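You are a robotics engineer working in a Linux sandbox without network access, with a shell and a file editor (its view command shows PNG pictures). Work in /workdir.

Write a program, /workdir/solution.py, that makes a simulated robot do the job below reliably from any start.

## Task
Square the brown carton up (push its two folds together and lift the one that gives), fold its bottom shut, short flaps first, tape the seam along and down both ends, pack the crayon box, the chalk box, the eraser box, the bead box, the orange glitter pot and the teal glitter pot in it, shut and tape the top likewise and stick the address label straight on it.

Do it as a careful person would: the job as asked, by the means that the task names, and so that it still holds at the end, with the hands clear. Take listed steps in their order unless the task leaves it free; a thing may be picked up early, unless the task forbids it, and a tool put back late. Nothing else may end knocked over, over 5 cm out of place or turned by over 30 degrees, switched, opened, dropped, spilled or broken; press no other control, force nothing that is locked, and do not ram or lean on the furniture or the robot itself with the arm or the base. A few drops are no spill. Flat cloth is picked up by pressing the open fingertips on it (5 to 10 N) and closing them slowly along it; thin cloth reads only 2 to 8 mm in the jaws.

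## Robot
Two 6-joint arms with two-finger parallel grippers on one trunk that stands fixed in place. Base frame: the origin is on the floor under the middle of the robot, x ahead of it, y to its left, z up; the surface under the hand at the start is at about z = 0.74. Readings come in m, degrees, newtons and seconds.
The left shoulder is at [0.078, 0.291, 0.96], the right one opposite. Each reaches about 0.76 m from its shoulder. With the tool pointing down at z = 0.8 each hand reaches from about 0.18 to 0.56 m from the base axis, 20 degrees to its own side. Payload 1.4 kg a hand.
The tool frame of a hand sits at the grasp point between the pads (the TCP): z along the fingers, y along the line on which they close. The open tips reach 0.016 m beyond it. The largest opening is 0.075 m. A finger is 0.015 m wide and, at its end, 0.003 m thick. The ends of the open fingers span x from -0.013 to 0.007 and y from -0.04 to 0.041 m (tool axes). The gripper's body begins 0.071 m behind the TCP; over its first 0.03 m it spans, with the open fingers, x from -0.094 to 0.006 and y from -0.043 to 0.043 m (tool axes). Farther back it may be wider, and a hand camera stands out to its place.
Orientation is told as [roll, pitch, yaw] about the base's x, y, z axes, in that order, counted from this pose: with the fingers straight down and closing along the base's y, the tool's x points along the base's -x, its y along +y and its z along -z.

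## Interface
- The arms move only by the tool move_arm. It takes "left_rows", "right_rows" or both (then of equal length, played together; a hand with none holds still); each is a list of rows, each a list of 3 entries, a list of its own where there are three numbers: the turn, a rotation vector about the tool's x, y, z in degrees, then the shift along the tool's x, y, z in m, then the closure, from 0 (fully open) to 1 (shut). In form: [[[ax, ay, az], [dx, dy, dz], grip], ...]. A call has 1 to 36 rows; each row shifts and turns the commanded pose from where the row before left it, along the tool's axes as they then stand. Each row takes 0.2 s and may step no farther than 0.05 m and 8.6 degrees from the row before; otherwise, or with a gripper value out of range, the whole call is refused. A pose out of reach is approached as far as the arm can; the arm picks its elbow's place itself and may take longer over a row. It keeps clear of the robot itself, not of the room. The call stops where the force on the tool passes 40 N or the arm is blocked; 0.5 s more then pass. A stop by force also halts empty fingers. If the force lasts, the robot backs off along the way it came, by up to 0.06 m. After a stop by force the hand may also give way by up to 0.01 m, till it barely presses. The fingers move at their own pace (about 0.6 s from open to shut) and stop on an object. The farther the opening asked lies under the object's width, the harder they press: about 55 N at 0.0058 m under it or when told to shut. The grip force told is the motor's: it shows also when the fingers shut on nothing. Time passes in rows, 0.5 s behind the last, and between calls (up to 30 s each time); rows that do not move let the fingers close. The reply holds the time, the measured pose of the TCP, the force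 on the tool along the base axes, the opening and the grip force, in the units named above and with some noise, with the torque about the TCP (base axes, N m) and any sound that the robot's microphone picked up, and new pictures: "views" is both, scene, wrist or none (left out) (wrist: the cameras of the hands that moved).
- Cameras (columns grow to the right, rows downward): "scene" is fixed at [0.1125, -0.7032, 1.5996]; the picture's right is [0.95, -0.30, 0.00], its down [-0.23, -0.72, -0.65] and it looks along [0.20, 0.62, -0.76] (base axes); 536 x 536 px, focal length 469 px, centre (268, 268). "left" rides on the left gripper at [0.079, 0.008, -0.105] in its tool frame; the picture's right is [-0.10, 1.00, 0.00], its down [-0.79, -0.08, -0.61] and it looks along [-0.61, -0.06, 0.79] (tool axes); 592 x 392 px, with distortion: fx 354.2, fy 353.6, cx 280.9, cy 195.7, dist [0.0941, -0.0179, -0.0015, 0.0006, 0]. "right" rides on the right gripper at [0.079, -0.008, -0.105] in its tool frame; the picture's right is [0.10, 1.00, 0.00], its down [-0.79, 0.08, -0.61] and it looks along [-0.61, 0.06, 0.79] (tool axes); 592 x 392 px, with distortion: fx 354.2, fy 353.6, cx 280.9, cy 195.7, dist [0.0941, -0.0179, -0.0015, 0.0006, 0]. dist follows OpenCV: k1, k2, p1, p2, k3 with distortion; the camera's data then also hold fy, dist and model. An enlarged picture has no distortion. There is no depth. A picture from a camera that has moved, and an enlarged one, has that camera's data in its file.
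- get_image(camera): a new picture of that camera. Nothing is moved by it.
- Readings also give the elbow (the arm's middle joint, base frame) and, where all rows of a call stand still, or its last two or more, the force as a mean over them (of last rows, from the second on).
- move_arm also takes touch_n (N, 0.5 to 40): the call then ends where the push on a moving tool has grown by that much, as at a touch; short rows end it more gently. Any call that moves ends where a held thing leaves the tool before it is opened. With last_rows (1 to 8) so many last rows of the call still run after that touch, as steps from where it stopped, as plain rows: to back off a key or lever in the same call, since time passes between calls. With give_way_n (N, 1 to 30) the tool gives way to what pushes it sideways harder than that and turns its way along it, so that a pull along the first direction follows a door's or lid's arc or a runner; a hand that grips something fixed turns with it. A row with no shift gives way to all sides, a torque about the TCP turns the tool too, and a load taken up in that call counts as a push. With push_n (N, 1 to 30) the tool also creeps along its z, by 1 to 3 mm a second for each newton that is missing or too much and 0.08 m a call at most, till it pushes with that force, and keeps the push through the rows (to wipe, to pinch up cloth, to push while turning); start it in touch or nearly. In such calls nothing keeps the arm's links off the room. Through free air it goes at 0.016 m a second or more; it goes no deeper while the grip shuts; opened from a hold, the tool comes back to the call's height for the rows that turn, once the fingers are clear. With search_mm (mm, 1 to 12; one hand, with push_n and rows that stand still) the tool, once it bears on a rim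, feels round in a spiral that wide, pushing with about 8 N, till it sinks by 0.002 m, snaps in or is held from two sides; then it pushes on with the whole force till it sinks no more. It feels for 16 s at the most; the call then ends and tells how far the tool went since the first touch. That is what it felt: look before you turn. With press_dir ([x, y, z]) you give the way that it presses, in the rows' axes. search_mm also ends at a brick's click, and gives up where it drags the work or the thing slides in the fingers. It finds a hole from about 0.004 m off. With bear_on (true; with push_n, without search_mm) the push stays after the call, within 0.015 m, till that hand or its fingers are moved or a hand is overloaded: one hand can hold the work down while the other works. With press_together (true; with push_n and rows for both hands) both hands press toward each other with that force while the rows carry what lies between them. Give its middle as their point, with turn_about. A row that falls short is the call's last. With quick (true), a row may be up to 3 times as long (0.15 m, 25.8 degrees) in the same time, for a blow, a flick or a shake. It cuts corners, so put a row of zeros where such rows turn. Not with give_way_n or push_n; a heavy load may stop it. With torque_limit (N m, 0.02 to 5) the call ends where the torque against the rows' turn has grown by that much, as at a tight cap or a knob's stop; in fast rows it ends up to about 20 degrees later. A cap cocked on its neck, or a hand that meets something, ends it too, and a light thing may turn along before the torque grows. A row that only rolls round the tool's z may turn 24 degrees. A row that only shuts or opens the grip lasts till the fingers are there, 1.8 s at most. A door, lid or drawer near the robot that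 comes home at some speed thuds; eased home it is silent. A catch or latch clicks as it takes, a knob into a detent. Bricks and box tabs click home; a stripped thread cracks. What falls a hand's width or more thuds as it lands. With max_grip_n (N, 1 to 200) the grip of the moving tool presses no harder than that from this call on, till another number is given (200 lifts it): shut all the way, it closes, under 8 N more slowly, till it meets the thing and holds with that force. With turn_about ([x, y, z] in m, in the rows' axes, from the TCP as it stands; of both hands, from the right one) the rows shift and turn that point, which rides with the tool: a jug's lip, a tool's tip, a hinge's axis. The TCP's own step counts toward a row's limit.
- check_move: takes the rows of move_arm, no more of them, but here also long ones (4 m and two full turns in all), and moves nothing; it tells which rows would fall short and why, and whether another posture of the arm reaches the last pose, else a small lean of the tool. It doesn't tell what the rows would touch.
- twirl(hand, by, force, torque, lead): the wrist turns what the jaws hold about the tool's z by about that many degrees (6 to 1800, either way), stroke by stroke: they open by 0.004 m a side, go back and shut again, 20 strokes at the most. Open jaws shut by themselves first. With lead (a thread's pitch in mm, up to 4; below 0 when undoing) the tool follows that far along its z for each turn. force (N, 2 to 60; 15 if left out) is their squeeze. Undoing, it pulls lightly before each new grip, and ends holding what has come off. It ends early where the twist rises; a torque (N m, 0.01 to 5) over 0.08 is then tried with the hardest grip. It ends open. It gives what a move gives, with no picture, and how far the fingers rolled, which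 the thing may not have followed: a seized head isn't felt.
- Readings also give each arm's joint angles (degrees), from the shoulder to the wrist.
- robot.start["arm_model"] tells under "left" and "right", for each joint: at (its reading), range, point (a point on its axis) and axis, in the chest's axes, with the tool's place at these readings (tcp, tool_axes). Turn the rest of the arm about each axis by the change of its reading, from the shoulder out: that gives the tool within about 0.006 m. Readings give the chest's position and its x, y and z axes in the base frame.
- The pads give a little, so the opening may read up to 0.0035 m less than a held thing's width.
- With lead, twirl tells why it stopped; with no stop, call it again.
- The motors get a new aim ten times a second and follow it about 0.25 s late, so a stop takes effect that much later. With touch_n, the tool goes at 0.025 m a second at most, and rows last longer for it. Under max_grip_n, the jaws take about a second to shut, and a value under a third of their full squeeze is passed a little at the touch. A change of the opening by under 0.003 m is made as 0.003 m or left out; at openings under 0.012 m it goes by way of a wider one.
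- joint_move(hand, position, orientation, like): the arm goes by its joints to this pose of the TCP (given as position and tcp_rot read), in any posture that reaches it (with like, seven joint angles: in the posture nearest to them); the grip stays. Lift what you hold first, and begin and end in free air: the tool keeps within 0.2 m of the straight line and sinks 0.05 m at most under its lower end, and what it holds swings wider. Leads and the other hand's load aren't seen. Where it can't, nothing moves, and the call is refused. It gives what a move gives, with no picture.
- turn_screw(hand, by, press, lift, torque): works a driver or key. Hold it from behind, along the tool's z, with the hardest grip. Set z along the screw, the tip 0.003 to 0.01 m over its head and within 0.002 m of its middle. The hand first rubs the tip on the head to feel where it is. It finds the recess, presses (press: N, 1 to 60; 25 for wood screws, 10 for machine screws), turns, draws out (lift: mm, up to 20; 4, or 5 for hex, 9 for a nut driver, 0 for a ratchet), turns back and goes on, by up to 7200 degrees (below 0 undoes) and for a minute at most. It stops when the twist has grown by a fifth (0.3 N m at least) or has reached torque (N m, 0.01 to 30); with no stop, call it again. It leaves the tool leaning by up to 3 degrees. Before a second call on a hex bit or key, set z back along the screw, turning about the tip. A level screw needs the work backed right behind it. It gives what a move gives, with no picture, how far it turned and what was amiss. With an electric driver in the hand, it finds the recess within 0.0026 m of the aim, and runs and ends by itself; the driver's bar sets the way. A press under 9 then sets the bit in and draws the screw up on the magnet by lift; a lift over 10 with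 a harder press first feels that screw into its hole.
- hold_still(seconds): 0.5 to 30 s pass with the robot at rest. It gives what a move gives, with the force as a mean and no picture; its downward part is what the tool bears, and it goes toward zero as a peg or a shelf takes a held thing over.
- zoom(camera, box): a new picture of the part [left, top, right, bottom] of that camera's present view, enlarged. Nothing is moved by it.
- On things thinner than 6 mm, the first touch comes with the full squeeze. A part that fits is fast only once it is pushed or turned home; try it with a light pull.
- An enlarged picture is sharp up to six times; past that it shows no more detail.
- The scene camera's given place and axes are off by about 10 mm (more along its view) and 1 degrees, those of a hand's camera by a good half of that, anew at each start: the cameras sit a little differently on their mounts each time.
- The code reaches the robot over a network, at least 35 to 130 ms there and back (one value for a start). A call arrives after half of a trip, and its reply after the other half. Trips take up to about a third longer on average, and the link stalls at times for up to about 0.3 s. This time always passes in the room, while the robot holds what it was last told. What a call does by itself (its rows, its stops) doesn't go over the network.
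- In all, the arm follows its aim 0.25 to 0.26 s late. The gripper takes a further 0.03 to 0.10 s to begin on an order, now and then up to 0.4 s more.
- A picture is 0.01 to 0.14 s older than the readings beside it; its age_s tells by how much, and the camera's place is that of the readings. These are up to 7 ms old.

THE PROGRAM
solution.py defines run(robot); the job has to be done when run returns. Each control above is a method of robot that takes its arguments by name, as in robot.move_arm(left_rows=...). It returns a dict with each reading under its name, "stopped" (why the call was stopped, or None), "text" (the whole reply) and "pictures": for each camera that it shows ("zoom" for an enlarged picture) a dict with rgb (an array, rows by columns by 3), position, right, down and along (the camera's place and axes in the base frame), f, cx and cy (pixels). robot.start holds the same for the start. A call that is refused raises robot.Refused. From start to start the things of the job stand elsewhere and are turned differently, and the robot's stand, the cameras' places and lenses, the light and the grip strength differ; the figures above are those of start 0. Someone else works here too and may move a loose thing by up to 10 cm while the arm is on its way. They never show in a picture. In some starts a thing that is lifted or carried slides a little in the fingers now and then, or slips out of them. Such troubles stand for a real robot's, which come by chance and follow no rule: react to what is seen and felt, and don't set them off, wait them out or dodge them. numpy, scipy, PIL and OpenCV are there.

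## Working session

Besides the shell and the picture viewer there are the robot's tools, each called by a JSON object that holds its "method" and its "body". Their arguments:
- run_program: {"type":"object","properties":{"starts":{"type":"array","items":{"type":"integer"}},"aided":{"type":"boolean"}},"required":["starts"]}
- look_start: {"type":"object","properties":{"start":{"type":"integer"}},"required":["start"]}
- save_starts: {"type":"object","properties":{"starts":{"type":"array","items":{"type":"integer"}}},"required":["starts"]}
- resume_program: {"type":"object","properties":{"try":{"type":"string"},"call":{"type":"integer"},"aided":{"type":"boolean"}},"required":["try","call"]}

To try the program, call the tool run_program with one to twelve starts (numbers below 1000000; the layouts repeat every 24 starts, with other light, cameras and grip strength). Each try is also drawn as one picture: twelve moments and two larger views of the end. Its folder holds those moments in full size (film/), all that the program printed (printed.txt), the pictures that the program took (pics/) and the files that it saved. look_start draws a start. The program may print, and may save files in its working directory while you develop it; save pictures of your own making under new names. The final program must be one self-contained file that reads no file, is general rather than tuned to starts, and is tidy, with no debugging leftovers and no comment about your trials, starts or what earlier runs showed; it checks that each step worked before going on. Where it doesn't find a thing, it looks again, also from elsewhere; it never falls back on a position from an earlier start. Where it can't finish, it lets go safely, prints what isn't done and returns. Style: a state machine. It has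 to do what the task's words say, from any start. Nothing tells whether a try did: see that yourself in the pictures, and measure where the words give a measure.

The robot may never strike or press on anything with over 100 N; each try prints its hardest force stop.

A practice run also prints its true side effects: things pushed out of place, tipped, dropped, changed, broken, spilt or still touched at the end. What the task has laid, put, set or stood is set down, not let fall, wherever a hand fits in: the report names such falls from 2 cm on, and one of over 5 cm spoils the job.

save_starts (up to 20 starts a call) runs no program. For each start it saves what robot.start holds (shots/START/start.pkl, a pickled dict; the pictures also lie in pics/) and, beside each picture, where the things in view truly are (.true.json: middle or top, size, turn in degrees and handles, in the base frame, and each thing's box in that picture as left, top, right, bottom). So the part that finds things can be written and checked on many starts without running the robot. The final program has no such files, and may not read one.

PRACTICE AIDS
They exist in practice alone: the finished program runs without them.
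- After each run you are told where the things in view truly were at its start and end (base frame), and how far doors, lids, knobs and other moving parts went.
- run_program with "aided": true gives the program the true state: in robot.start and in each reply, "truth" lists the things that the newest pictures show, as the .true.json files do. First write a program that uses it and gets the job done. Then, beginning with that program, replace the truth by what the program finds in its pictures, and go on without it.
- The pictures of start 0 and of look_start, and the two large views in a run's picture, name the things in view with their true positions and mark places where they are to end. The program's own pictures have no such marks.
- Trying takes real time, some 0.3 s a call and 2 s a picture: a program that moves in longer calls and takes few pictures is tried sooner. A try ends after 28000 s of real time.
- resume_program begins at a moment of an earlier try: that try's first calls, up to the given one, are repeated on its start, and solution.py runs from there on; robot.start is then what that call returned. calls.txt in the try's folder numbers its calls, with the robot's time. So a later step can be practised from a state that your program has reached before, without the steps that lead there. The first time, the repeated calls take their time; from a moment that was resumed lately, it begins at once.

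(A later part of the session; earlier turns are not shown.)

View /workdir/tmp/m.png

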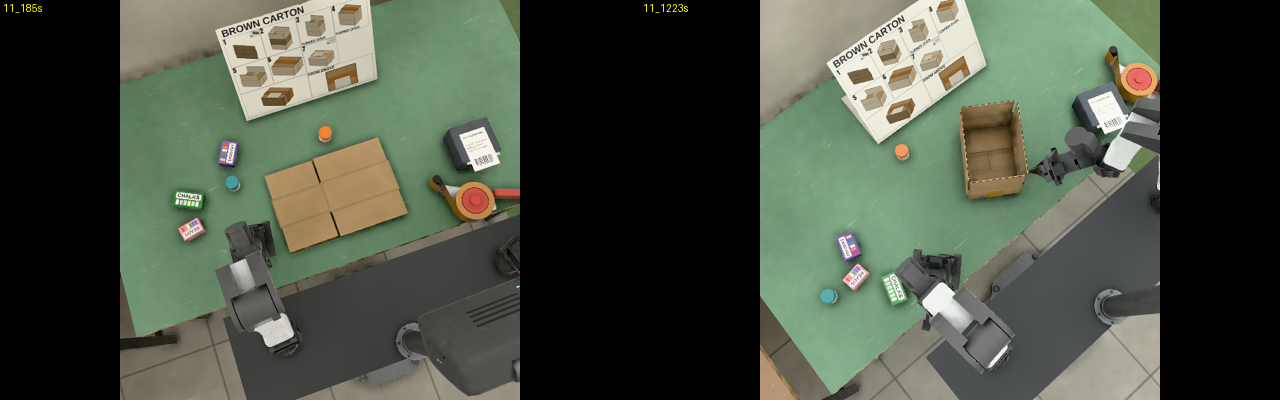

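```bash
cd /workdir && cat src/g1_square.py | sed -n 1,215p; W=230 dev/r.sh 134_start53 161 180; W=230 dev/r.sh 134_start67 205 223
```

```text
# ---------------------------------------------------------------- sliding, squaring and standing up

FLAT = block(BASE, (-.18, -.1215, 0), (.18, .1215, .013))
FLAT_PRESSES = [(vec(*a, .012), vec(*b, .012)) for a, b in (
    ((-.15, 0), (.15, 0)), ((-.08, 0), (.15, 0)), ((-.15, .09), (.15, -.09)), ((-.15, -.09), (.15, .09)), ((-.15, .09), (.15, .09)),
    ((-.15, -.09), (.15, -.09)), ((-.08, .09), (.08, -.09)), ((-.08, -.09), (.08, .09)), ((.07, -.09), (.07, .09)))]
CARTON_CLAMPS = [(vec(-LONG / 2 - .003, 0, -.015), vec(LONG / 2 + .003, 0, -.015))] + [
    (vec(x, SHORT / 2 + .003, -.015), vec(x, -SHORT / 2 - .003, -.015)) for x in (-.05, -.02, 0, .02, .05)]


def sliding_way(start, goal, shape, card):
    """Frames from one place to another, bent away from the card. `shape` is the thing's block in its frame."""
    way = [start]
    steps = int(max(norm(goal.p - start.p) / .02, abs(wrap(goal.yaw - start.yaw)) / 8)) + 1
    for step in range(steps):
        way.append(start.toward(goal, (step + 1) / steps))
        while gap(moved(shape, way[-1]), [card]) < .012:
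            way[-1] = way[-1].shifted(-.003 * X)
    return way


def slide(body, way, shape, pairs):
    """Slide a thing through frames with a fingertip of each hand, at the best of these pairs of points, as far as the
    arms allow. The flat carton is pressed from above. The opened one is pressed from two sides, and best behind its
    middle, or else its front edge digs in. Returns the frame that it has come to."""
    touched = [[TABLE_TOP, moved(shape, frame)] for frame in way]
    plans = []
    for pair in pairs + [pair[::-1] for pair in pairs]:
        spots = np.array([frame @ np.array(pair) for frame in way])
        apart = (spots[:, 0] - spots[:, 1])[:, 1] > -.03
        ahead = 0 if shape is FLAT else dot(spots[0].mean(0) - way[0].p, unit(way[-1].p - way[0].p))
        if apart[:2].all():
            rooms = [body.rooms(hand, spots[:, k], body.surroundings, touched) for k, hand in enumerate(HANDS)]
            least = np.minimum.accumulate(np.where(apart, np.min([room.max(1) for room in rooms], 0), -9))
            count = int((least > 6).sum())
            liking = .01 * least[count - 1] + .3 * min(spots[:max(count, 1), :, 0].min(), .34) - 5 * max(ahead, -.02)
            plans.append((count + liking, count, spots, rooms))
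    for _, count, spots, rooms in sorted(plans, key=lambda plan: -plan[0]):
        if count < 2:
            break
        pushes = np.tile(-Z, (count, 2, 1)) if shape is FLAT else unit(spots[:count, ::-1] - spots[:count])
        poses = [[tip_at(*both) for both in zip(spots[:, k], smoothest(rooms[k][:count], -25 * pushes[:, k] @ ATTITUDES[:, :, 2].T))]
                 for k in range(2)]
        gaps = [body.clearance("left", body.left.angles(left)[None], [], body.right.angles(right), 0)[0]
                for left, right in zip(*poses)]
        count = int((np.minimum.accumulate(gaps) > .003).sum())
        if count < 2:
            continue
        log("  slide", count, "of", len(way), ints(1000 * way[0].local(spots[0]).ravel()), ints(1000 * np.array(gaps)))
        first, last = ([poses[k][n].shifted(-.018 * pushes[n, k]) for k in range(2)] for n in (0, count - 1))
        for hand, pose in zip(HANDS, first):
            body.approach(hand, pose.shifted(.015 * Z), 1, 0)
        body.move(*([first[k], poses[k][0]] for k in range(2)), speed=.04)
        if shape is FLAT:
            body.drag(poses[0][:count], poses[1][:count], 4)
        else:
            body.clamp(poses[0][:count], poses[1][:count], 9)
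        body.move(*([(pose, FREE), pose.shifted(.02 * Z)] for pose in last), speed=.06)
        return way[count - 1]
    raise Trouble("the carton cannot be slid")


class Squaring:
    """The left fingertip backs the fold that stays; the right one pushes the other fold, lifts it and leads
    it over the top, well beyond square, because the board springs back.

    The layers part only if both folds are pushed just between them. So each hand slides in on the table,
    leaning so far, and with its jaws so wide, that the leading edge of a fingertip is at that height."""

    OPENING = ((28, 7), (36, 6), (46, 5), (60, 4), (75, 3), (90, 3), (105, 3), (115, 3), (126, 3))
    PITCHES = (-20, -10, 0, 10, 20, 30)

    def __init__(self, body, flat):
        self.body, self.flat, self.pitch, self.room = body, flat, {}, 99.0
        for hand, keys in (("left", lambda: [self.above("left"), *map(self.backing, (15, 75, 105, 126)), *self.retreat("left")]),
                           ("right", lambda: [self.above("right"), self.finger("right", .2, .003, 30),
                                              *map(self.leading, (25, 60, 90, 126)), *self.retreat("right")])):
            ways = []
            for self.pitch[hand] in self.PITCHES:
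                ways.append(keys())
            rooms = body.easiest(hand, ways, [body.things["card"], body.things["feeder"]], width=0)
            best = np.argmin(crowding(rooms[:, None], 14) + np.abs(self.PITCHES))
            self.pitch[hand], self.room = self.PITCHES[best], min(self.room, rooms[best])

    def finger(self, hand, x, z, lean):
        R, pitch = rot(Z, 90) @ rot(X, lean) @ DOWN, self.pitch[hand]
        return self.flat @ tip_at(vec(x, 0, z) - .007 * abs(sin(pitch)) * R[:, 2], R @ rot(Y, pitch))

    def above(self, hand, height=.05):
        return self.finger(hand, -.197, height, -35) if hand == "left" else self.finger(hand, .203, height, 30)

    @staticmethod
    def fold(corner):
        """Where the fold that stays is: once its wall is steep it is pushed along, to keep the other in reach."""
        return np.interp(corner, (70, 115), (-.18, -.125))

    def backing(self, corner):
        """The left hand leans so far that the wall has room to hang over it."""
        x, z, lean = (np.interp(corner, (15, 60, 90, 105, 126), column) for column in (
            (.004, .004, .004, .007, .011), (.003, .003, .012, .012, .01), (35, 40, 44, 49, 60)))
        return self.finger("left", self.fold(corner) - x, z, -lean)

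    def leading(self, corner):
        return self.finger("right", self.fold(corner) + LONG + SHORT * cos(corner) + .002 * sin(corner),
                           .002 + SHORT * sin(corner), np.interp(corner, (30, 60, 90, 135), (18, 25, 40, 35)))

    def retreat(self, hand):
        if hand == "left":
            return [self.finger("left", self.fold(126) - x, z, lean) for x, z, lean in ((.03, .03, -52), (.06, .08, -38))]
        return [self.leading(126).shifted(self.flat.R @ vec(x, 0, z)) for x, z in ((.01, .03), (.06, .075), (.16, .09))]

    def lying(self, corner, fold=-.125):
        middle = vec(fold + LONG / 2 + SHORT / 2 * cos(corner), 0, SKIN + SHORT / 2 * sin(corner))
        return Carton(self.flat @ Pose(middle, rot(X, 90)), corner, OPEN, OPEN)

    def reach(self, width):
        self.body.travel("left", self.above("left"), 1)
        self.body.travel("right", self.above("right"), closure(width))

    def pop(self, force):
        """Push the folds together and lift one; tell whether it gave, and else lay it down again."""
        body, along = self.body, self.flat.R[:, 0]
        left, right = (lambda *key, hand=hand: self.finger(hand, *key) for hand in HANDS)
        body.move(self.above("left", .015), self.above("right", .017))
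        body.settle("left", "right")
        body.move([(self.above("left", .001), -2 * Z), left(-.184, .001, -35), *[force * along - Z] * 2],
                  [(self.above("right", .003), -2.5 * Z), right(.188, .003, 30), *[-force * along - 1.5 * Z] * 2], speed=.04)
        flat_span = norm(body.left.tip - body.right.tip); arms("pressed %.1f" % (1000 * flat_span))
        for x, z, lean in ((.186, .03, 20), (.184, .041, 18), (.181, .052, 18), (.178, .063, 18)):
            body.move(right=(right(x, z, lean), -force * along), speed=.035); arms("lifted %.1f" % (1000 * norm(body.left.tip - body.right.tip)))
            if norm(body.left.tip - body.right.tip) < flat_span - .003:
                return True
        body.move([3 * along, (self.above("left", .015), FREE)],
                  [(right(.188, .008, 30), -3 * along), (self.above("right", .017), FREE)], speed=.05)
        return False

    def open(self):
        body, along = self.body, self.flat.R[:, 0]
        body.move([(self.backing(corner), force * along) for corner, force in self.OPENING],
                  [(self.leading(corner), 1, -force * along - 3 * Z * (corner > 70)) for corner, force in self.OPENING],
                  speed=.07); dbg("at 126")
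        body.move(FREE, [(pose, FREE) for pose in self.retreat("right")], speed=.1)
        body.move(left=self.retreat("left"), speed=.1)


def toppled(tube):
    """The open tube when it has fallen on one of its long walls."""
    half = SHORT / 2 * sin(tube.corner) + SKIN
    height = tube.pose.p[2] - TABLE
    return [Carton(tube.pose @ Pose(vec(0, side * (half + height), half - height), rot(X, 90)), corner, OPEN, OPEN)
            for side, corner in ((1, 180 - tube.corner), (-1, tube.corner))]


class StandingUp:
    """A hand pinches the open flap that lies on top, lifts the carton by it and stands it on its other end.

    The hand has to come from above. So its lower finger first tips the carton up until the flap is in line with
    the jaws (parts -1 to 0 of the way); only then do they shut."""

    DEPTH = .048
    PARTS = (.1, .2, .3, .4, .5, .6, .7, .8, .9, 1)

    def __init__(self, body, hand, side, lying, upright):
        self.body, self.hand, self.arm = body, hand, body.arms[hand]
        self.start, self.end = lying.hinge(side), upright.hinge(side)
        self.turn = wrap(heading(self.end.R[:, 1]) - heading(self.start.R[:, 1]))
        self.corners = self.start.local(corners_of(lying.hull))
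        self.pivot = vec(self.corners[:, 0].max(), 0, self.corners[:, 2].min())
        options = [(slope, lean, flip, skew, along) for slope in (15, 25, 35, 45) for lean in (-10, 0, 8, 15) for flip in (1, -1)
                   for skew in range(-60, 61, 15) for along in self.start.local(lying.pose.p)[1] + vec(-.02, .02)]
        rooms = np.minimum(
            body.easiest(hand, [[self.before(option), self.pose(-1, option)] for option in options], lying.flaps_up(side), width=WIDEST),
            body.easiest(hand, [[*(self.pose(part, option) for part in (0, .35, .6, .9, 1)), self.after(option)] for option in options],
                         body.surroundings, width=.02))
        best = np.argmin(crowding(rooms[:, None], 12) + [1.5 * slope + .1 * (lean - 3) ** 2 + .3 * abs(skew) for slope, lean, _, skew, _ in options])
        self.option, self.room = options[best], rooms[best]

    def opening(self, part, option):
        return 0 if part > 0 else min(self.DEPTH * np.tan(np.radians(8 - part * (option[0] - 8))) + .02 - .015 * part, WIDEST)

    def pose(self, part, option):
        slope, lean, flip, skew, along = option
        tipped = slope - 8
        pitch = np.interp(part, [-1, 0, .7, 1], [0, tipped, 85, 90])
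        R = rot(Z, self.turn * np.interp(part, [.25, .9], [0, 1])) @ self.start.R @ rot(Y, -pitch)
        p = self.start @ (self.pivot - rot(Y, -min(pitch, tipped)) @ self.pivot)
        p += np.interp(part, [.1, .9], [0, 1]) * (self.end.p - p)
        p[2] = TABLE - (self.corners @ R[2]).min() + np.interp(part, [0, .1, .7, .9, 1], [0, .025, .033, .017, 0])
        bend = np.interp(part, [0, .1, 1], [0, 8, lean])
        edge = Pose(p, R @ rot(Y, -bend)) @ Pose(FLAP * Z, rot(Y, -np.interp(part, [-1, 0, .1], [slope, 8, 0])))
        above = max(self.opening(part, option) / 2 - SKIN, 0)
        return edge @ tip_at(vec(-above, along, -self.DEPTH), axes(sin(skew) * Y - cos(skew) * Z, y=flip * X))

    def before(self, option):
        return self.pose(-1, option).shifted(.055 * self.start.R[:, 2] + (.0005 * option[0] - .02) * Z)

    def after(self, option):
        return self.pose(1, option).shifted(.055 * Z)

    def move(self, way, **more):
        self.body.move(**{self.hand: way}, **more)

    def stand(self):
        log("  stand", self.option, round(self.room))
        way = [(self.pose(part, self.option), closure(self.opening(part, self.option))) for part in (-1, -.75, -.5, -.25, 0)]
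        self.body.approach(self.hand, self.before(self.option), way[0][1], 0)
        self.move([way[0][0].shifted(-.003 * Z), *way, 1, 1, 1], speed=.06); dbg("pinched")
        if not .001 < self.arm.width < .008:
            raise Trouble("the flap is not between the jaws")
        self.move([self.pose(part, self.option) for part in self.PARTS], speed=.1, spin=30); dbg("stood")
        self.body.settle(self.hand, tries=1)
        self.move([closure(.04)] * 3)
        self.move(self.after(self.option), speed=.08)
   #161 flat (441,81) -110.1
== square #161 t237 wall 272
   #164 flat (441,81) -110.1
  #169 t252 move_arm !! stopped in row 4 (right hand): the force on the tool passed its limit at 40 N (the readings are from after the stop); the commanded pose is now the measured one stopped in row 4 (right hand): the force on t
#169 t252 trouble l (508,267,742) e(0,0,0) r(0,0,0) f(0,0,0) w0 F1 L(0,0,0) | r (368,-110,746) e(0,0,0) r(0,0,0) f(0,0,0) w12 F4 L(0,0,0)
   #170 trouble T(441,91,711) -20 tilt90 
TROUBLE square stopped in row 4 (right hand): the force on the tool passed its limit at 40 N (the readings are from @square:2876>pop:1359>move:690>play:641
== stand_up #179 t268 wall 299
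   #180 carton (440,78,744) -110 th2 (-6,2,9,-1) o0.96 c1.77 s1.00 | 
== place_flat #180 t268 wall 323
   #205 flat (426,2) -99.1
== square #205 t298 wall 366
   #208 flat (426,2) -99.1
  #213 t314 move_arm !! stopped in row 8 (right hand): the force on the tool passed its limit at 40 N (the readings are from after the stop); the commanded pose is now the measured one stopped in row 8 (right hand): the force on t
#213 t314 trouble l (451,174,743) e(0,0,0) r(0,0,0) f(0,0,0) w0 F3 L(0,0,0) | r (396,-190,744) e(0,0,0) r(0,0,0) f(0,0,0) w12 F1 L(0,0,0)
   #214 trouble T(422,1,750) -20 tilt87 
TROUBLE square stopped in row 8 (right hand): the force on the tool passed its limit at 40 N (the readings are from @square:2876>pop:1359>move:690>play:641
== stand_up #222 t328 wall 391
   #223 carton (422,-1,744) -98 th2 (-3,2,7,-1) o0.97 c1.94 s1.00 | 
== place_flat #223 t328 wall 400
```

```bash
cd /workdir && cat src/g3_tape.py; W=230 dev/r.sh 134_start69 84 135
```

```text
# ---------------------------------------------------------------- the tape gun
#
# The gun's frame: x toward its nose, z up from the plate that it lies on. To tape, the hand must hold the
# handle with its camera toward the nose, which the wrist only manages once the gun has been laid askew.

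ROLLER, ROLLER_RADIUS = vec(.143, -.05, .029), .012
GUN_BALLS = vec((.137, -.051, .014, .014), (.137, -.051, .042, .014), (.105, -.035, .028, .028), (.032, .009, .028, .056),
                (-.06, -.017, .029, .016), (-.1, -.017, .029, .016), (-.142, -.017, .029, .016))
END, LEG = LONG / 2 + SKIN, .042


def gun_grip(tilt, turn=0):
    return tip_at(vec(-.055, -.017, .005), rot(Y, -tilt) @ rot(Z, turn) @ DOWN)


REVERSED = gun_grip(10, 180)


def gun_room(gun, obstacles):
    return min((distance_to(box, gun @ GUN_BALLS[:, :3]) - GUN_BALLS[:, 3]).min() for box in obstacles)


def grip_rooms(body, places, grips, obstacles=()):
    """For each place of the gun, the least room that the hand has for taking it in these grips."""
    return body.easiest("right", [[(place @ grip).shifted(up * Z) for grip in grips for up in (0, .07)] for place in places],
                        obstacles, width=.05)


def plain_grip(body, gun):
    """The most upright grip that reaches the gun where it lies."""
    grips = [gun_grip(tilt) for tilt in (10, 16, 22, 28)]
    return max(grips, key=lambda grip: min(grip_rooms(body, [gun], [grip])[0], 8))


def gun_rest(body, grip, obstacles, on_table):
    """A free place where the gun can be laid down in this grip and taken up in the reversed one."""
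    places = [level(x, y, TABLE, yaw) for x in np.arange(.21, .6, .015) for y in np.arange(-.63, -.1, .015)
              for yaw in (*range(-100, -20, 5), *range(20, 111, 5))]
    places = [place for place in places if on_table(place @ vec((-.03, -.02, 0), (.05, .03, 0), (.06, -.04, 0))).min() > .005]
    places = [place for place, room in zip(places, grip_rooms(body, places, [grip, REVERSED])) if room > 6]
    balls = np.array([place @ GUN_BALLS[:, :3] for place in places])
    gaps = np.min([(distance_to(box, balls) - GUN_BALLS[:, 3]).min(1) for box in obstacles], 0)
    rooms = grip_rooms(body, places, [grip, REVERSED], obstacles)
    best = np.argmax(np.minimum(1000 * gaps, 30) + np.minimum(rooms, 20) - 30 * ((gaps < .008) | (rooms < 6)))
    log("  gun rest", places[best].p, round(places[best].yaw), round(1000 * gaps[best]), round(rooms[best]))
    return places[best]


def over_gun(body, gun, grip):
    body.approach("right", (gun @ grip).shifted(.07 * Z), closure(.05), 0)


def holds_gun(body):
    return .014 < body.right.width < .028


def take_gun(body, gun, grip):
    """From above the gun, take it up; tell whether the jaws hold its handle."""
    pose, arm = gun @ grip, body.right
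    body.move(right=pose.shifted(.025 * Z))
    body.settle("right")
    body.move(right=pose, speed=.05)
    body.settle("right", tries=1)
    body.move(right=[1, 1, 1, 1], max_grip_n=200); arms("gun", ["right"])
    if not holds_gun(body):
        body.move(right=[closure(.05)] * 3 + [pose.shifted(.07 * Z)])
        return False
    del body.things["gun"]
    arm.carry(arm.pose.inverse() @ gun, GUN_BALLS, 4.3, vec(.02, 0, .028))
    body.move(right=pose.shifted(.07 * Z), speed=.08)
    return holds_gun(body)


def lay_gun(body, gun):
    arm = body.right
    pose = gun @ arm.held.inverse()
    body.travel("right", pose.shifted(.07 * Z))
    body.move(right=pose.shifted(.015 * Z), speed=.1)
    body.settle("right")
    body.move(right=pose, speed=.04)
    arm.carry()
    body.move(right=[pose] + [closure(.05)] * 3 + [pose.shifted(.07 * Z)], speed=.1)


class Taping:
    """The gun's way over a shut carton. In the seam's frame x runs from the far end to the near end and z is
    the height over the lid; the gun leans into the way that it goes."""

    def __init__(self, body, carton):
        self.body, self.arm = body, body.right
        self.seam = carton.pose @ level(0, 0, HINGE_HEIGHT[LEFT] + SKIN, 180)
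        self.trim = np.zeros(3)
        self.arm.presses_at = self.arm.held @ ROLLER

    def pose(self, x, z, lean):
        R = np.column_stack([-sin(lean) * X - cos(lean) * Z, sin(lean) * Z - cos(lean) * X, Y])
        return self.seam @ Pose(vec(x, 0, z) + self.trim - R @ ROLLER, R) @ self.arm.held.inverse()

    @property
    def roller(self):
        return self.seam.local(self.arm.pose @ self.arm.presses_at)

    def roll(self, x, z, lean, push_x=0.0, push_z=0.0):
        """Go to a place, pressing. What the soft arm falls short of it across the push is added next time."""
        push = vec(push_x, 0, push_z)
        self.body.move(right=(self.pose(x, z, lean), self.seam.R @ push), speed=.05)
        short = vec(x, 0, z) - self.roller
        self.trim = np.clip(self.trim + .6 * (short - dot(short, unit(push)) * unit(push)), -.025, .025)
        log("  #%d" % self.body.robot.calls, ints(vec(1000 * x, 1000 * z, lean, push_x, push_z)), ints(1000 * self.roller), "trim", ints(1000 * self.trim))
        if abs(self.roller[0]) < END - .005 and self.roller[2] < -.005:
            raise Trouble("the carton has given way to the gun")

    def begin(self):
        """Up the far wall, over its edge and on until the roller holds both flaps.

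        The soft arm springs ahead from the edge. So the push turns downward as soon as the roller is up on it."""
        wall = -END - ROLLER_RADIUS
        self.body.approach("right", self.pose(wall - .03, -LEG, -15), None, 0)
        self.body.move(right=self.pose(wall - .014, -LEG, -15), speed=.05)
        self.body.settle("right")
        self.trim[2], self.body.heard = .008, ""
        self.roll(wall, -LEG, -15, 3)
        wall = self.roller[0]
        for z in (-LEG, -.031, -.022, -.015):
            self.roll(wall, z, -15, 5)
        if "rip" not in self.body.heard:
            raise Trouble("the tape does not unwind")
        for step in range(20):
            x, _, z = self.roller
            wall = x if z < -.004 else wall
            if x > wall + .02:
                break
            if x < wall + .003:
                self.roll(wall, .003 * step - .011, -15, 3.5)
            else:
                self.trim[::2] = 0
                self.roll(x, z + .0005 * step, -15 + 300 * (x - wall), 3.5, np.interp(x - wall, (.008, .016), (-.7, -2)))
        self.trim[::2] = 0
        for x in np.linspace(self.roller[0] + .004, -.02, 4):
            self.roll(x, ROLLER_RADIUS, 25 + 250 * x, 0, -6)
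            if self.roller[2] < -.005:
                raise Trouble("the roller has not got over the edge")

    def finish(self):
        """Along the seam, over the near edge and down the wall; then tip the blade into the tape."""
        for x in (.01, .045, .075, END - .01):
            self.roll(x, ROLLER_RADIUS, 25 + 250 * x, 0, -6)
        top = self.roller[2]
        for _ in range(12):
            x, _, z = self.roller
            if z < top - ROLLER_RADIUS - .005:
                break
            round_edge = np.degrees(np.arccos(np.clip(1 - (top - z - .002) / ROLLER_RADIUS, 0, 1)))
            ahead = min(round_edge + 20, 90)
            self.roll(x + .007 * cos(ahead), z - .007 * sin(ahead), 52, -3 * sin(round_edge), -3 * cos(round_edge))
        wall, self.trim[0] = self.roller[0], 0
        for z in (-.015, -.03, -LEG):
            self.roll(wall, min(z, self.roller[2]), 52, -9)
        for lean in (38, 25):
            self.roll(wall, -LEG, lean, -7)
        self.body.move(right=[(self.pose(wall + .035, -.04, 25), FREE), self.pose(wall + .04, .05, 25)], speed=.08)

    def hold_down(self, carton):
        """Move the left hand from the seam to the left flap, to hold the carton against the gun."""
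        ways = stack([self.pose(*key) for key in ((-.02, .012, 20), (.04, .012, 35), (.09, .012, 48), (.12, .01, 52), (.12, -LEG, 52))])
        put_finger(self.body, "left", [self.seam @ vec(0, -.06, .002)], carton, 18, self.arm.angles(ways))
== survey #84 t118 wall 134
   #88 card (801,99) 7 o0.74 c1.85 s0.72 
   #88 gun (612,-241) -10 o0.88 c1.60 s1.00 err (1,-2) 0 old
   #88 feeder (438,-420) -4 o1.00 c1.67 s1.00 err (-2,1) 0
   #88 crayon box (480,324) 53 o0.46 c1.58 s1.00 err (0,-5) 0
   #88 chalk box (350,293) 71 o0.30 c1.29 s1.00 err (0,-6) 0
   #88 eraser box (380,418) 179 o0.31 c1.49 s1.00 err (0,-6) 0
   #88 bead box (480,421) 9 o0.40 c1.56 s1.00 err (-1,-6) -1
   #88 orange glitter pot (632,341) 0 o0.72 c1.65 s1.00 err (0,-5) 0
   #88 teal glitter pot (659,433) 0 o0.69 c1.65 s1.00 err (-2,-6) 0
   #89 flat (493,3) -68.9
  squaring rooms (2,13)
  work [ 0.47  -0.05   0.861] flat [0.493 0.003 0.74 ] -69 -> [0.49 0.   0.74] -80
== shift_gun #89 t118 wall 151
   #92 gun (611,-244) -10 o0.89 c1.58 s0.52 err (0,-5) 0
#99 t142 gun r (552,-251,742) e(-1,1,-3) r(0,0,0) f(1,0,-1) w22 F7 L(-1,9,-16)
  gun rest [ 0.21 -0.54  0.74] 20 64 29
  #106 t165 move_arm !!  heard: thud
   #107 gun (166,-535) 30 o0.00 c-0.00 s0.26 err (-46,3) 10
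   #112 gun (227,-228) -22 o0.22 c0.39 s0.66 err (15,310) -42 old
   #116 gun (506,316) 134 o0.02 c0.26 s0.60 err (294,854) 114 old
   #120 gun o0.00 c0.00 s0.00 
   #124 gun o0.00 c0.00 s0.00 
   #128 gun o0.00 c0.00 s0.00 
   #132 gun o0.00 c0.00 s0.00 
#132 t221 trouble l (242,560,932) e(-1,-2,-2) r(0,0,1) f(-1,0,3) w75 F6 L(10,-9,10) | r (130,-609,935) e(-1,-6,1) r(-1,0,0) f(1,1,3) w75 F6 L(-9,-9,10)
   #133 trouble  
TROUBLE shift_gun the gun is not to be seen @shift_gun:2815>lay_gun:2803>confirm:2539>find:2528
== shift_gun #135 t223 wall 267
```

```bash
cd /workdir && ls runs/134_start69 | grep jpg | head -12; dev/m.sh 134_start69 3 1 0094 0110 0111 0109; python3 - <<'E'
from PIL import Image
import glob
print(sorted(glob.glob('/workdir/runs/134_start69/film/*')))
E
```

```text
s0014_card0.jpg
s0088_card0.jpg
s0092_gun0.jpg
s0107_gun0.jpg
s0112_gun0.jpg
s0116_gun0.jpg
s0120_gun0.jpg
s0124_gun0.jpg
s0128_gun0.jpg
s0132_gun0.jpg
s0133_trouble.jpg
s0140_gun0.jpg
['/workdir/runs/134_start69/film/00_0s.png', '/workdir/runs/134_start69/film/01_22s.png', '/workdir/runs/134_start69/film/02_42s.png', '/workdir/runs/134_start69/film/03_67s.png', '/workdir/runs/134_start69/film/04_88s.png', '/workdir/runs/134_start69/film/05_112s.png', '/workdir/runs/134_start69/film/06_141s.png', '/workdir/runs/134_start69/film/07_181s.png', '/workdir/runs/134_start69/film/08_218s.png', '/workdir/runs/134_start69/film/09_261s.png', '/workdir/runs/134_start69/film/10_311s.png', '/workdir/runs/134_start69/film/11_354s.png']ls: cannot access 's*0094*.jpg': No such file or directory
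ls: cannot access 's*0110*.jpg': No such file or directory
ls: cannot access 's*0111*.jpg': No such file or directory
ls: cannot access 's*0109*.jpg': No such file or directory
Traceback (most recent call last):
  File "/workdir/dev/mont.py", line 7, in <module>
    w=int(max(i.width for i in ims)*sc);h=int(max(i.height for i in ims)*sc)
          ~~~^^^^^^^^^^^^^^^^^^^^^^
ValueError: max() iterable argument is empty
```

```bash
cd /workdir && python3 dev/mont.py tmp/m.png 3 1 runs/134_start69/film/06_*.png runs/134_start69/s0107_gun0.jpg runs/134_start69/film/07_*.png; grep -h "gun rest" runs/134_*/log.txt; sed -n 100,108p runs/134_start69/calls.txt; cd dev; cat > t.py <<'E'
from off import *
import os
for n in (48,49,51,53,54,56,57,59,61,65,67,69):
    f=sorted(glob.glob('/workdir/runs/134_start%d/ck_*shift_gun*'%n))[0]
    j=load_job(f[len('/workdir/runs/'):]); t=j.eyes.table
    ys=np.array([-.6,-.5,-.4,-.3,-.1,.2,.4]); xs=np.arange(.1,.5,.002)
    print(n, 'edge', EDGE[n%24], [round(xs[np.argmax(inside(t,np.c_[xs,np.full(len(xs),y)])>0)],3) for y in ys], t[:,1].min().round(3))
E
python3 t.py
```

```text
  gun rest [ 0.24 -0.48  0.74] -100 67 21
  gun rest [ 0.27  -0.465  0.74 ] 50 39 21
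  gun rest [ 0.33 -0.48  0.74] 55 55 21
  gun rest [ 0.345 -0.435  0.74 ] -85 49 22
  gun rest [ 0.24  -0.345  0.74 ] 70 33 17
  gun rest [ 0.33 -0.48  0.74] 55 32 21
  gun rest [ 0.345 -0.57   0.74 ] 25 30 22
  gun rest [ 0.36 -0.6   0.74] 50 61 20
  gun rest [ 0.24 -0.57  0.74] 20 32 31
  gun rest [ 0.42  -0.555  0.74 ] 45 31 25
  gun rest [ 0.21  -0.555  0.74 ] 20 71 30
  gun rest [ 0.21 -0.54  0.74] 20 64 29
100 143.9 s move_arm
101 158.5 s move_arm
102 159.7 s move_arm
103 160.7 s move_arm
104 161.6 s move_arm
105 162.6 s move_arm
106 165.0 s move_arm
107 165.1 s get_image
108 169.4 s move_arm
48 edge 0.18 [np.float64(0.17), np.float64(0.162), np.float64(0.162), np.float64(0.164), np.float64(0.168), np.float64(0.172), np.float64(0.18)] -0.76
49 edge 0.25 [np.float64(0.25), np.float64(0.25), np.float64(0.25), np.float64(0.25), np.float64(0.25), np.float64(0.25), np.float64(0.254)] -0.76
51 edge 0.26 [np.float64(0.428), np.float64(0.312), np.float64(0.312), np.float64(0.312), np.float64(0.312), np.float64(0.314), np.float64(0.316)] -0.62
53 edge 0.31 [np.float64(0.456), np.float64(0.306), np.float64(0.306), np.float64(0.306), np.float64(0.306), np.float64(0.308), np.float64(0.31)] -0.615
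54 edge 0.3 [np.float64(0.1), np.float64(0.316), np.float64(0.202), np.float64(0.202), np.float64(0.202), np.float64(0.202), np.float64(0.206)] -0.665
56 edge 0.27 [np.float64(0.388), np.float64(0.316), np.float64(0.316), np.float64(0.316), np.float64(0.316), np.float64(0.316), np.float64(0.316)] -0.66
57 edge 0.26 [np.float64(0.316), np.float64(0.26), np.float64(0.258), np.float64(0.256), np.float64(0.254), np.float64(0.252), np.float64(0.25)] -0.66
59 edge 0.34 [np.float64(0.35), np.float64(0.348), np.float64(0.348), np.float64(0.346), np.float64(0.346), np.float64(0.346), np.float64(0.346)] -0.765
61 edge 0.2 [np.float64(0.21), np.float64(0.196), np.float64(0.196), np.float64(0.196), np.float64(0.196), np.float64(0.196), np.float64(0.196)] -0.71
65 edge 0.38 [np.float64(0.414), np.float64(0.35), np.float64(0.35), np.float64(0.35), np.float64(0.35), np.float64(0.352), np.float64(0.354)] -0.62
67 edge 0.19 [np.float64(0.216), np.float64(0.16), np.float64(0.162), np.float64(0.162), np.float64(0.164), np.float64(0.168), np.float64(0.17)] -0.715
69 edge 0.3 [np.float64(0.232), np.float64(0.104), np.float64(0.122), np.float64(0.14), np.float64(0.176), np.float64(0.23), np.float64(0.266)] -0.665
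```

View /workdir/tmp/m.png

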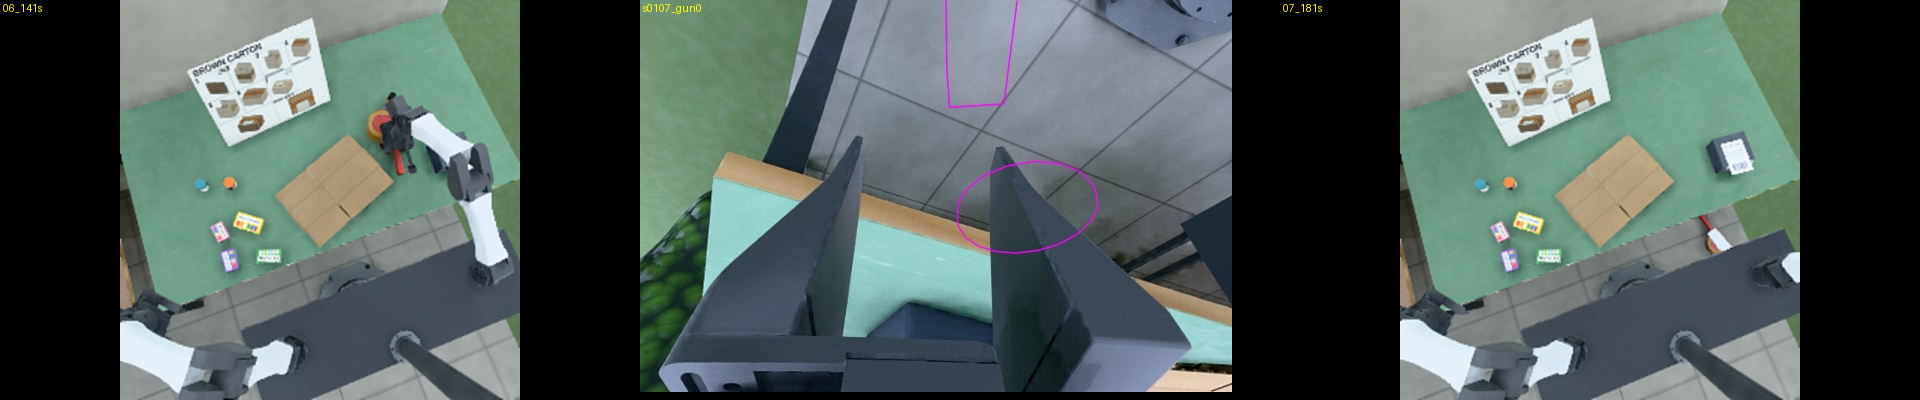

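```bash
cd /workdir && sed -n 1,155p src/c_cam.py | grep -n "def is_table" -B14 -A22; cat dev/data.py | head -40; ls runs/*/d*card0.pkl | wc -l
```

```text
85-
86-def hsv(rgb):
87-    """Hue in degrees, saturation from 0 to 1 and value from 0 to 255."""
88-    pixels = np.asarray(rgb, np.float32)
89-    converted = cv2.cvtColor(pixels.reshape(1, -1, 3), cv2.COLOR_RGB2HSV).reshape(pixels.shape)
90-    return converted[..., 0], converted[..., 1], converted[..., 2]
91-
92-
93-def coloured(rgb, hues, saturations, values=(0, 999)):
94-    h, s, v = hsv(rgb)
95-    return (((h - hues[0]) % 360 <= hues[1] - hues[0]) & (s >= saturations[0]) & (s <= saturations[1])
96-            & (v >= values[0]) & (v <= values[1]))
97-
98-
99:def is_table(rgb):
100-    return coloured(rgb, (100, 170), (.11, .45), (35, 999))
101-
102-
103-def is_board(rgb):
104-    return coloured(rgb, (20, 46), (.25, .56), (110, 999))
105-
106-
107-def colour_gains(rgb):
108-    """The gains that give the table its usual green, or None where too little of it shows."""
109-    table = coloured(rgb, (98, 178), (.13, .4), (70, 999))
110-    return TABLE_GREEN / np.median(rgb[table], 0) if table.mean() > .08 else None
111-
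112-
113-def grid(low, high, step, z):
114-    """Points on a level plane: rows run along x, columns along y."""
115-    x, y = np.meshgrid(np.arange(low[0], high[0], step), np.arange(low[1], high[1], step), indexing="ij")
116-    return np.stack([x, y, np.full_like(x, z)], -1)
117-
118-
119-Edges = namedtuple("Edges", "points pixels normals")
120-
121-
from off import *
import zlib
def load(f):
    raw=open(f,'rb').read()
    try: d=pickle.loads(raw)
    except Exception: d=pickle.loads(zlib.decompress(raw))
    c=object.__new__(Camera); c.rgb=cv2.imdecode(np.frombuffer(d['rgb'],np.uint8),1).astype(np.float32)
    c.pose=Pose(d['p'],d['R']); c.f=d['f']; c.c=d['c']; c.dist=d['dist']
    c.clear=np.ones(c.rgb.shape[:2],np.uint8)
    for h,(q,e,w) in d.get('q',{}).items():
        a=BODY.arms[h]; a.errors=e; m,r=a.balls(q[None],w); c.hide(m[0],r)
    return c,d
BODY=fake_body()
def save(name,ims,cols,scale=1.0):
    h=max(i.shape[0] for i in ims); w=max(i.shape[1] for i in ims); rows=(len(ims)+cols-1)//cols
    M=np.zeros((rows*h,cols*w,3),np.uint8)
    for k,i in enumerate(ims): M[k//cols*h:k//cols*h+i.shape[0],k%cols*w:k%cols*w+i.shape[1]]=np.clip(i,0,255)
    if scale!=1: M=cv2.resize(M,None,fx=scale,fy=scale,interpolation=cv2.INTER_AREA)
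    cv2.imwrite('/workdir/tmp/'+name,M[...,::-1])
def aimed(c,p,r,n=160):
    R=axes(p-c.pose.p,x=c.pose.R[:,0]); u=(np.arange(n)-n/2+.5)/(n/2)*r/norm(p-c.pose.p)
    rays=np.stack([*np.meshgrid(u,u),np.ones((n,n))],-1); px=c.project(c.pose.p+rays@R.T)
    return c.sample(px),c.shows(px).mean()
def scene_set(n,run='090'):
    """calibrated scene pictures of a dumped start, and its truth"""
    f='/workdir/tmp/set%d.pkl'%n
    L={g.split('/')[-1][6:-4]:load(g) for g in sorted(glob.glob('/workdir/runs/%s_start%d/d*.pkl'%(run,n)))}
    T=truth(n); T.update(L['full'][1]['truth']); flat=flat_truth(T)
    cams={k:c for k,(c,d) in L.items()}; c=cams['z45_5']; e=aligned_on_flat(c,flat) or aligned_on_flat(c,flat,70)
    err=lambda x: BASE.turned(from_rotvec(x[3:6]),c.pose.p).shifted(.01*x[:3])
    fl=lambda x: flat@level(0,0,0,.3*x[6])
    x=np.zeros(7) if e is None else least_squares(lambda x: np.r_[np.arcsinh(.5*edge_misfit(c.placed(err(x)@c.pose),e,fl(x)))/2.5,x],np.zeros(7)).x
    return {k:v.placed(err(x)@v.pose) for k,v in cams.items()},T,x
def true_place(T,name):
    key={'gun':'red tape gun','feeder':'address label','card':'leaflet'}.get(name,name)
    if key not in T: return None
    t=T[key]; P=level(*t['centre'][:2],TABLE,t['yaw']+(90 if name in('feeder','card') else 0))
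    return P@level(-.0965,0,0,0) if name=='card' else P
def err(P,Q,period):
    if Q is None or P is None: return '?'
52
```

```bash
cd /workdir && python3 - <<'E'
exec(open('dev/ed.py').read())
between('g7_see','def table_top','def grounded','''def table_top(camera):
    """The corners of what a picture shows of the table. Each edge is where most rows of its green end."""
    points = grid((.1, -.9), (1.3, .9), .005, TABLE)
    colours, seen = camera.colours(points)
    green = is_table(colours) & seen
    shade = np.log((colours + 5) / np.median(colours[green], 0))
    pieces, _ = ndimage.label(ndimage.binary_opening(green & (np.ptp(shade, axis=-1) < .16), iterations=3))
    green = pieces == 1 + np.bincount(pieces.ravel())[1:].argmax()
    x, y = (np.where(green, points[..., k], np.nan) for k in range(2))
    x, y = x[:, green.any(0)], y[green.any(1)]
    (near, far), (right, left) = ((np.percentile(np.nanmin(side, k), 25), np.percentile(np.nanmax(side, k), 75))
                                  for k, side in enumerate((x, y)))
    return vec((near, right), (far, right), (far, left), (near, left))


''')
E
cat src/*.py > tmp/lib.py; cd dev; cat > t.py <<'E'
from data import *
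ims=[]
fs=[sorted(glob.glob(r+'/d*card0.pkl'))[-1] for r in sorted(glob.glob('/workdir/runs/1[23][349]_start*')) if glob.glob(r+'/d*card0.pkl')]
for f in fs:
    c,d=load(f); t=table_top(c); print(f[14:26], t[0], t[2], c.rgb.shape)
    pts=grid((.0,-.9),(1.3,.9),.005,TABLE); col,seen=c.colours(pts); im=np.ascontiguousarray((col*seen[...,None]).clip(0,255).astype(np.uint8))
    cv2.polylines(im,[np.rint((t[:,::-1]-vec(-.9,0))/.005).astype(np.int32)],True,(255,0,255),1); ims.append(im[::-1,::-1])
save('m.png',ims,5)
E
python3 t.py
```

```text
123_start0/d [0.175 0.095] [0.875 0.585] (1072, 1072, 3)
123_start12/ [ 0.25 -0.56] [0.985 0.73 ] (1072, 1072, 3)
123_start17/ [ 0.355 -0.615] [1.055 0.73 ] (1072, 1072, 3)
123_start2/d [ 0.17  -0.595] [0.805 0.735] (1072, 1072, 3)
129_start25/ [ 0.25 -0.65] [0.985 0.585] (1072, 1072, 3)
129_start26/ [ 0.175 -0.48 ] [0.89 0.74] (1072, 1072, 3)
129_start29/ [ 0.305 -0.615] [1.015 0.735] (1072, 1072, 3)
129_start33/ [ 0.26  -0.655] [0.995 0.675] (1072, 1072, 3)
129_start41/ [ 0.355 -0.615] [1.09 0.73] (1072, 1072, 3)
129_start45/ [ 0.3  -0.66] [1.04 0.68] (1072, 1072, 3)
134_start48/ [ 0.18 -0.76] [ 0.895 -0.15 ] (1072, 1072, 3)
134_start49/ [ 0.25  -0.695] [0.934 0.585] (1072, 1072, 3)
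134_start51/ [ 0.315 -0.615] [1.055 0.735] (1072, 1072, 3)
134_start53/ [ 0.305 -0.615] [1.   0.72] (1072, 1072, 3)
134_start54/ [ 0.2  -0.65] [0.935 0.63 ] (1072, 1072, 3)
134_start56/ [ 0.315 -0.66 ] [1.055 0.685] (1072, 1072, 3)
134_start57/ [ 0.255 -0.66 ] [0.923 0.68 ] (1072, 1072, 3)
134_start59/ [ 0.345 -0.765] [1.09 0.51] (1072, 1072, 3)
134_start61/ [ 0.195 -0.71 ] [0.93  0.635] (1072, 1072, 3)
134_start65/ [ 0.35 -0.62] [1.095 0.735] (1072, 1072, 3)
134_start67/ [ 0.175 -0.695] [0.9  0.57] (1072, 1072, 3)
134_start69/ [ 0.305 -0.665] [1.04 0.68] (1072, 1072, 3)
```

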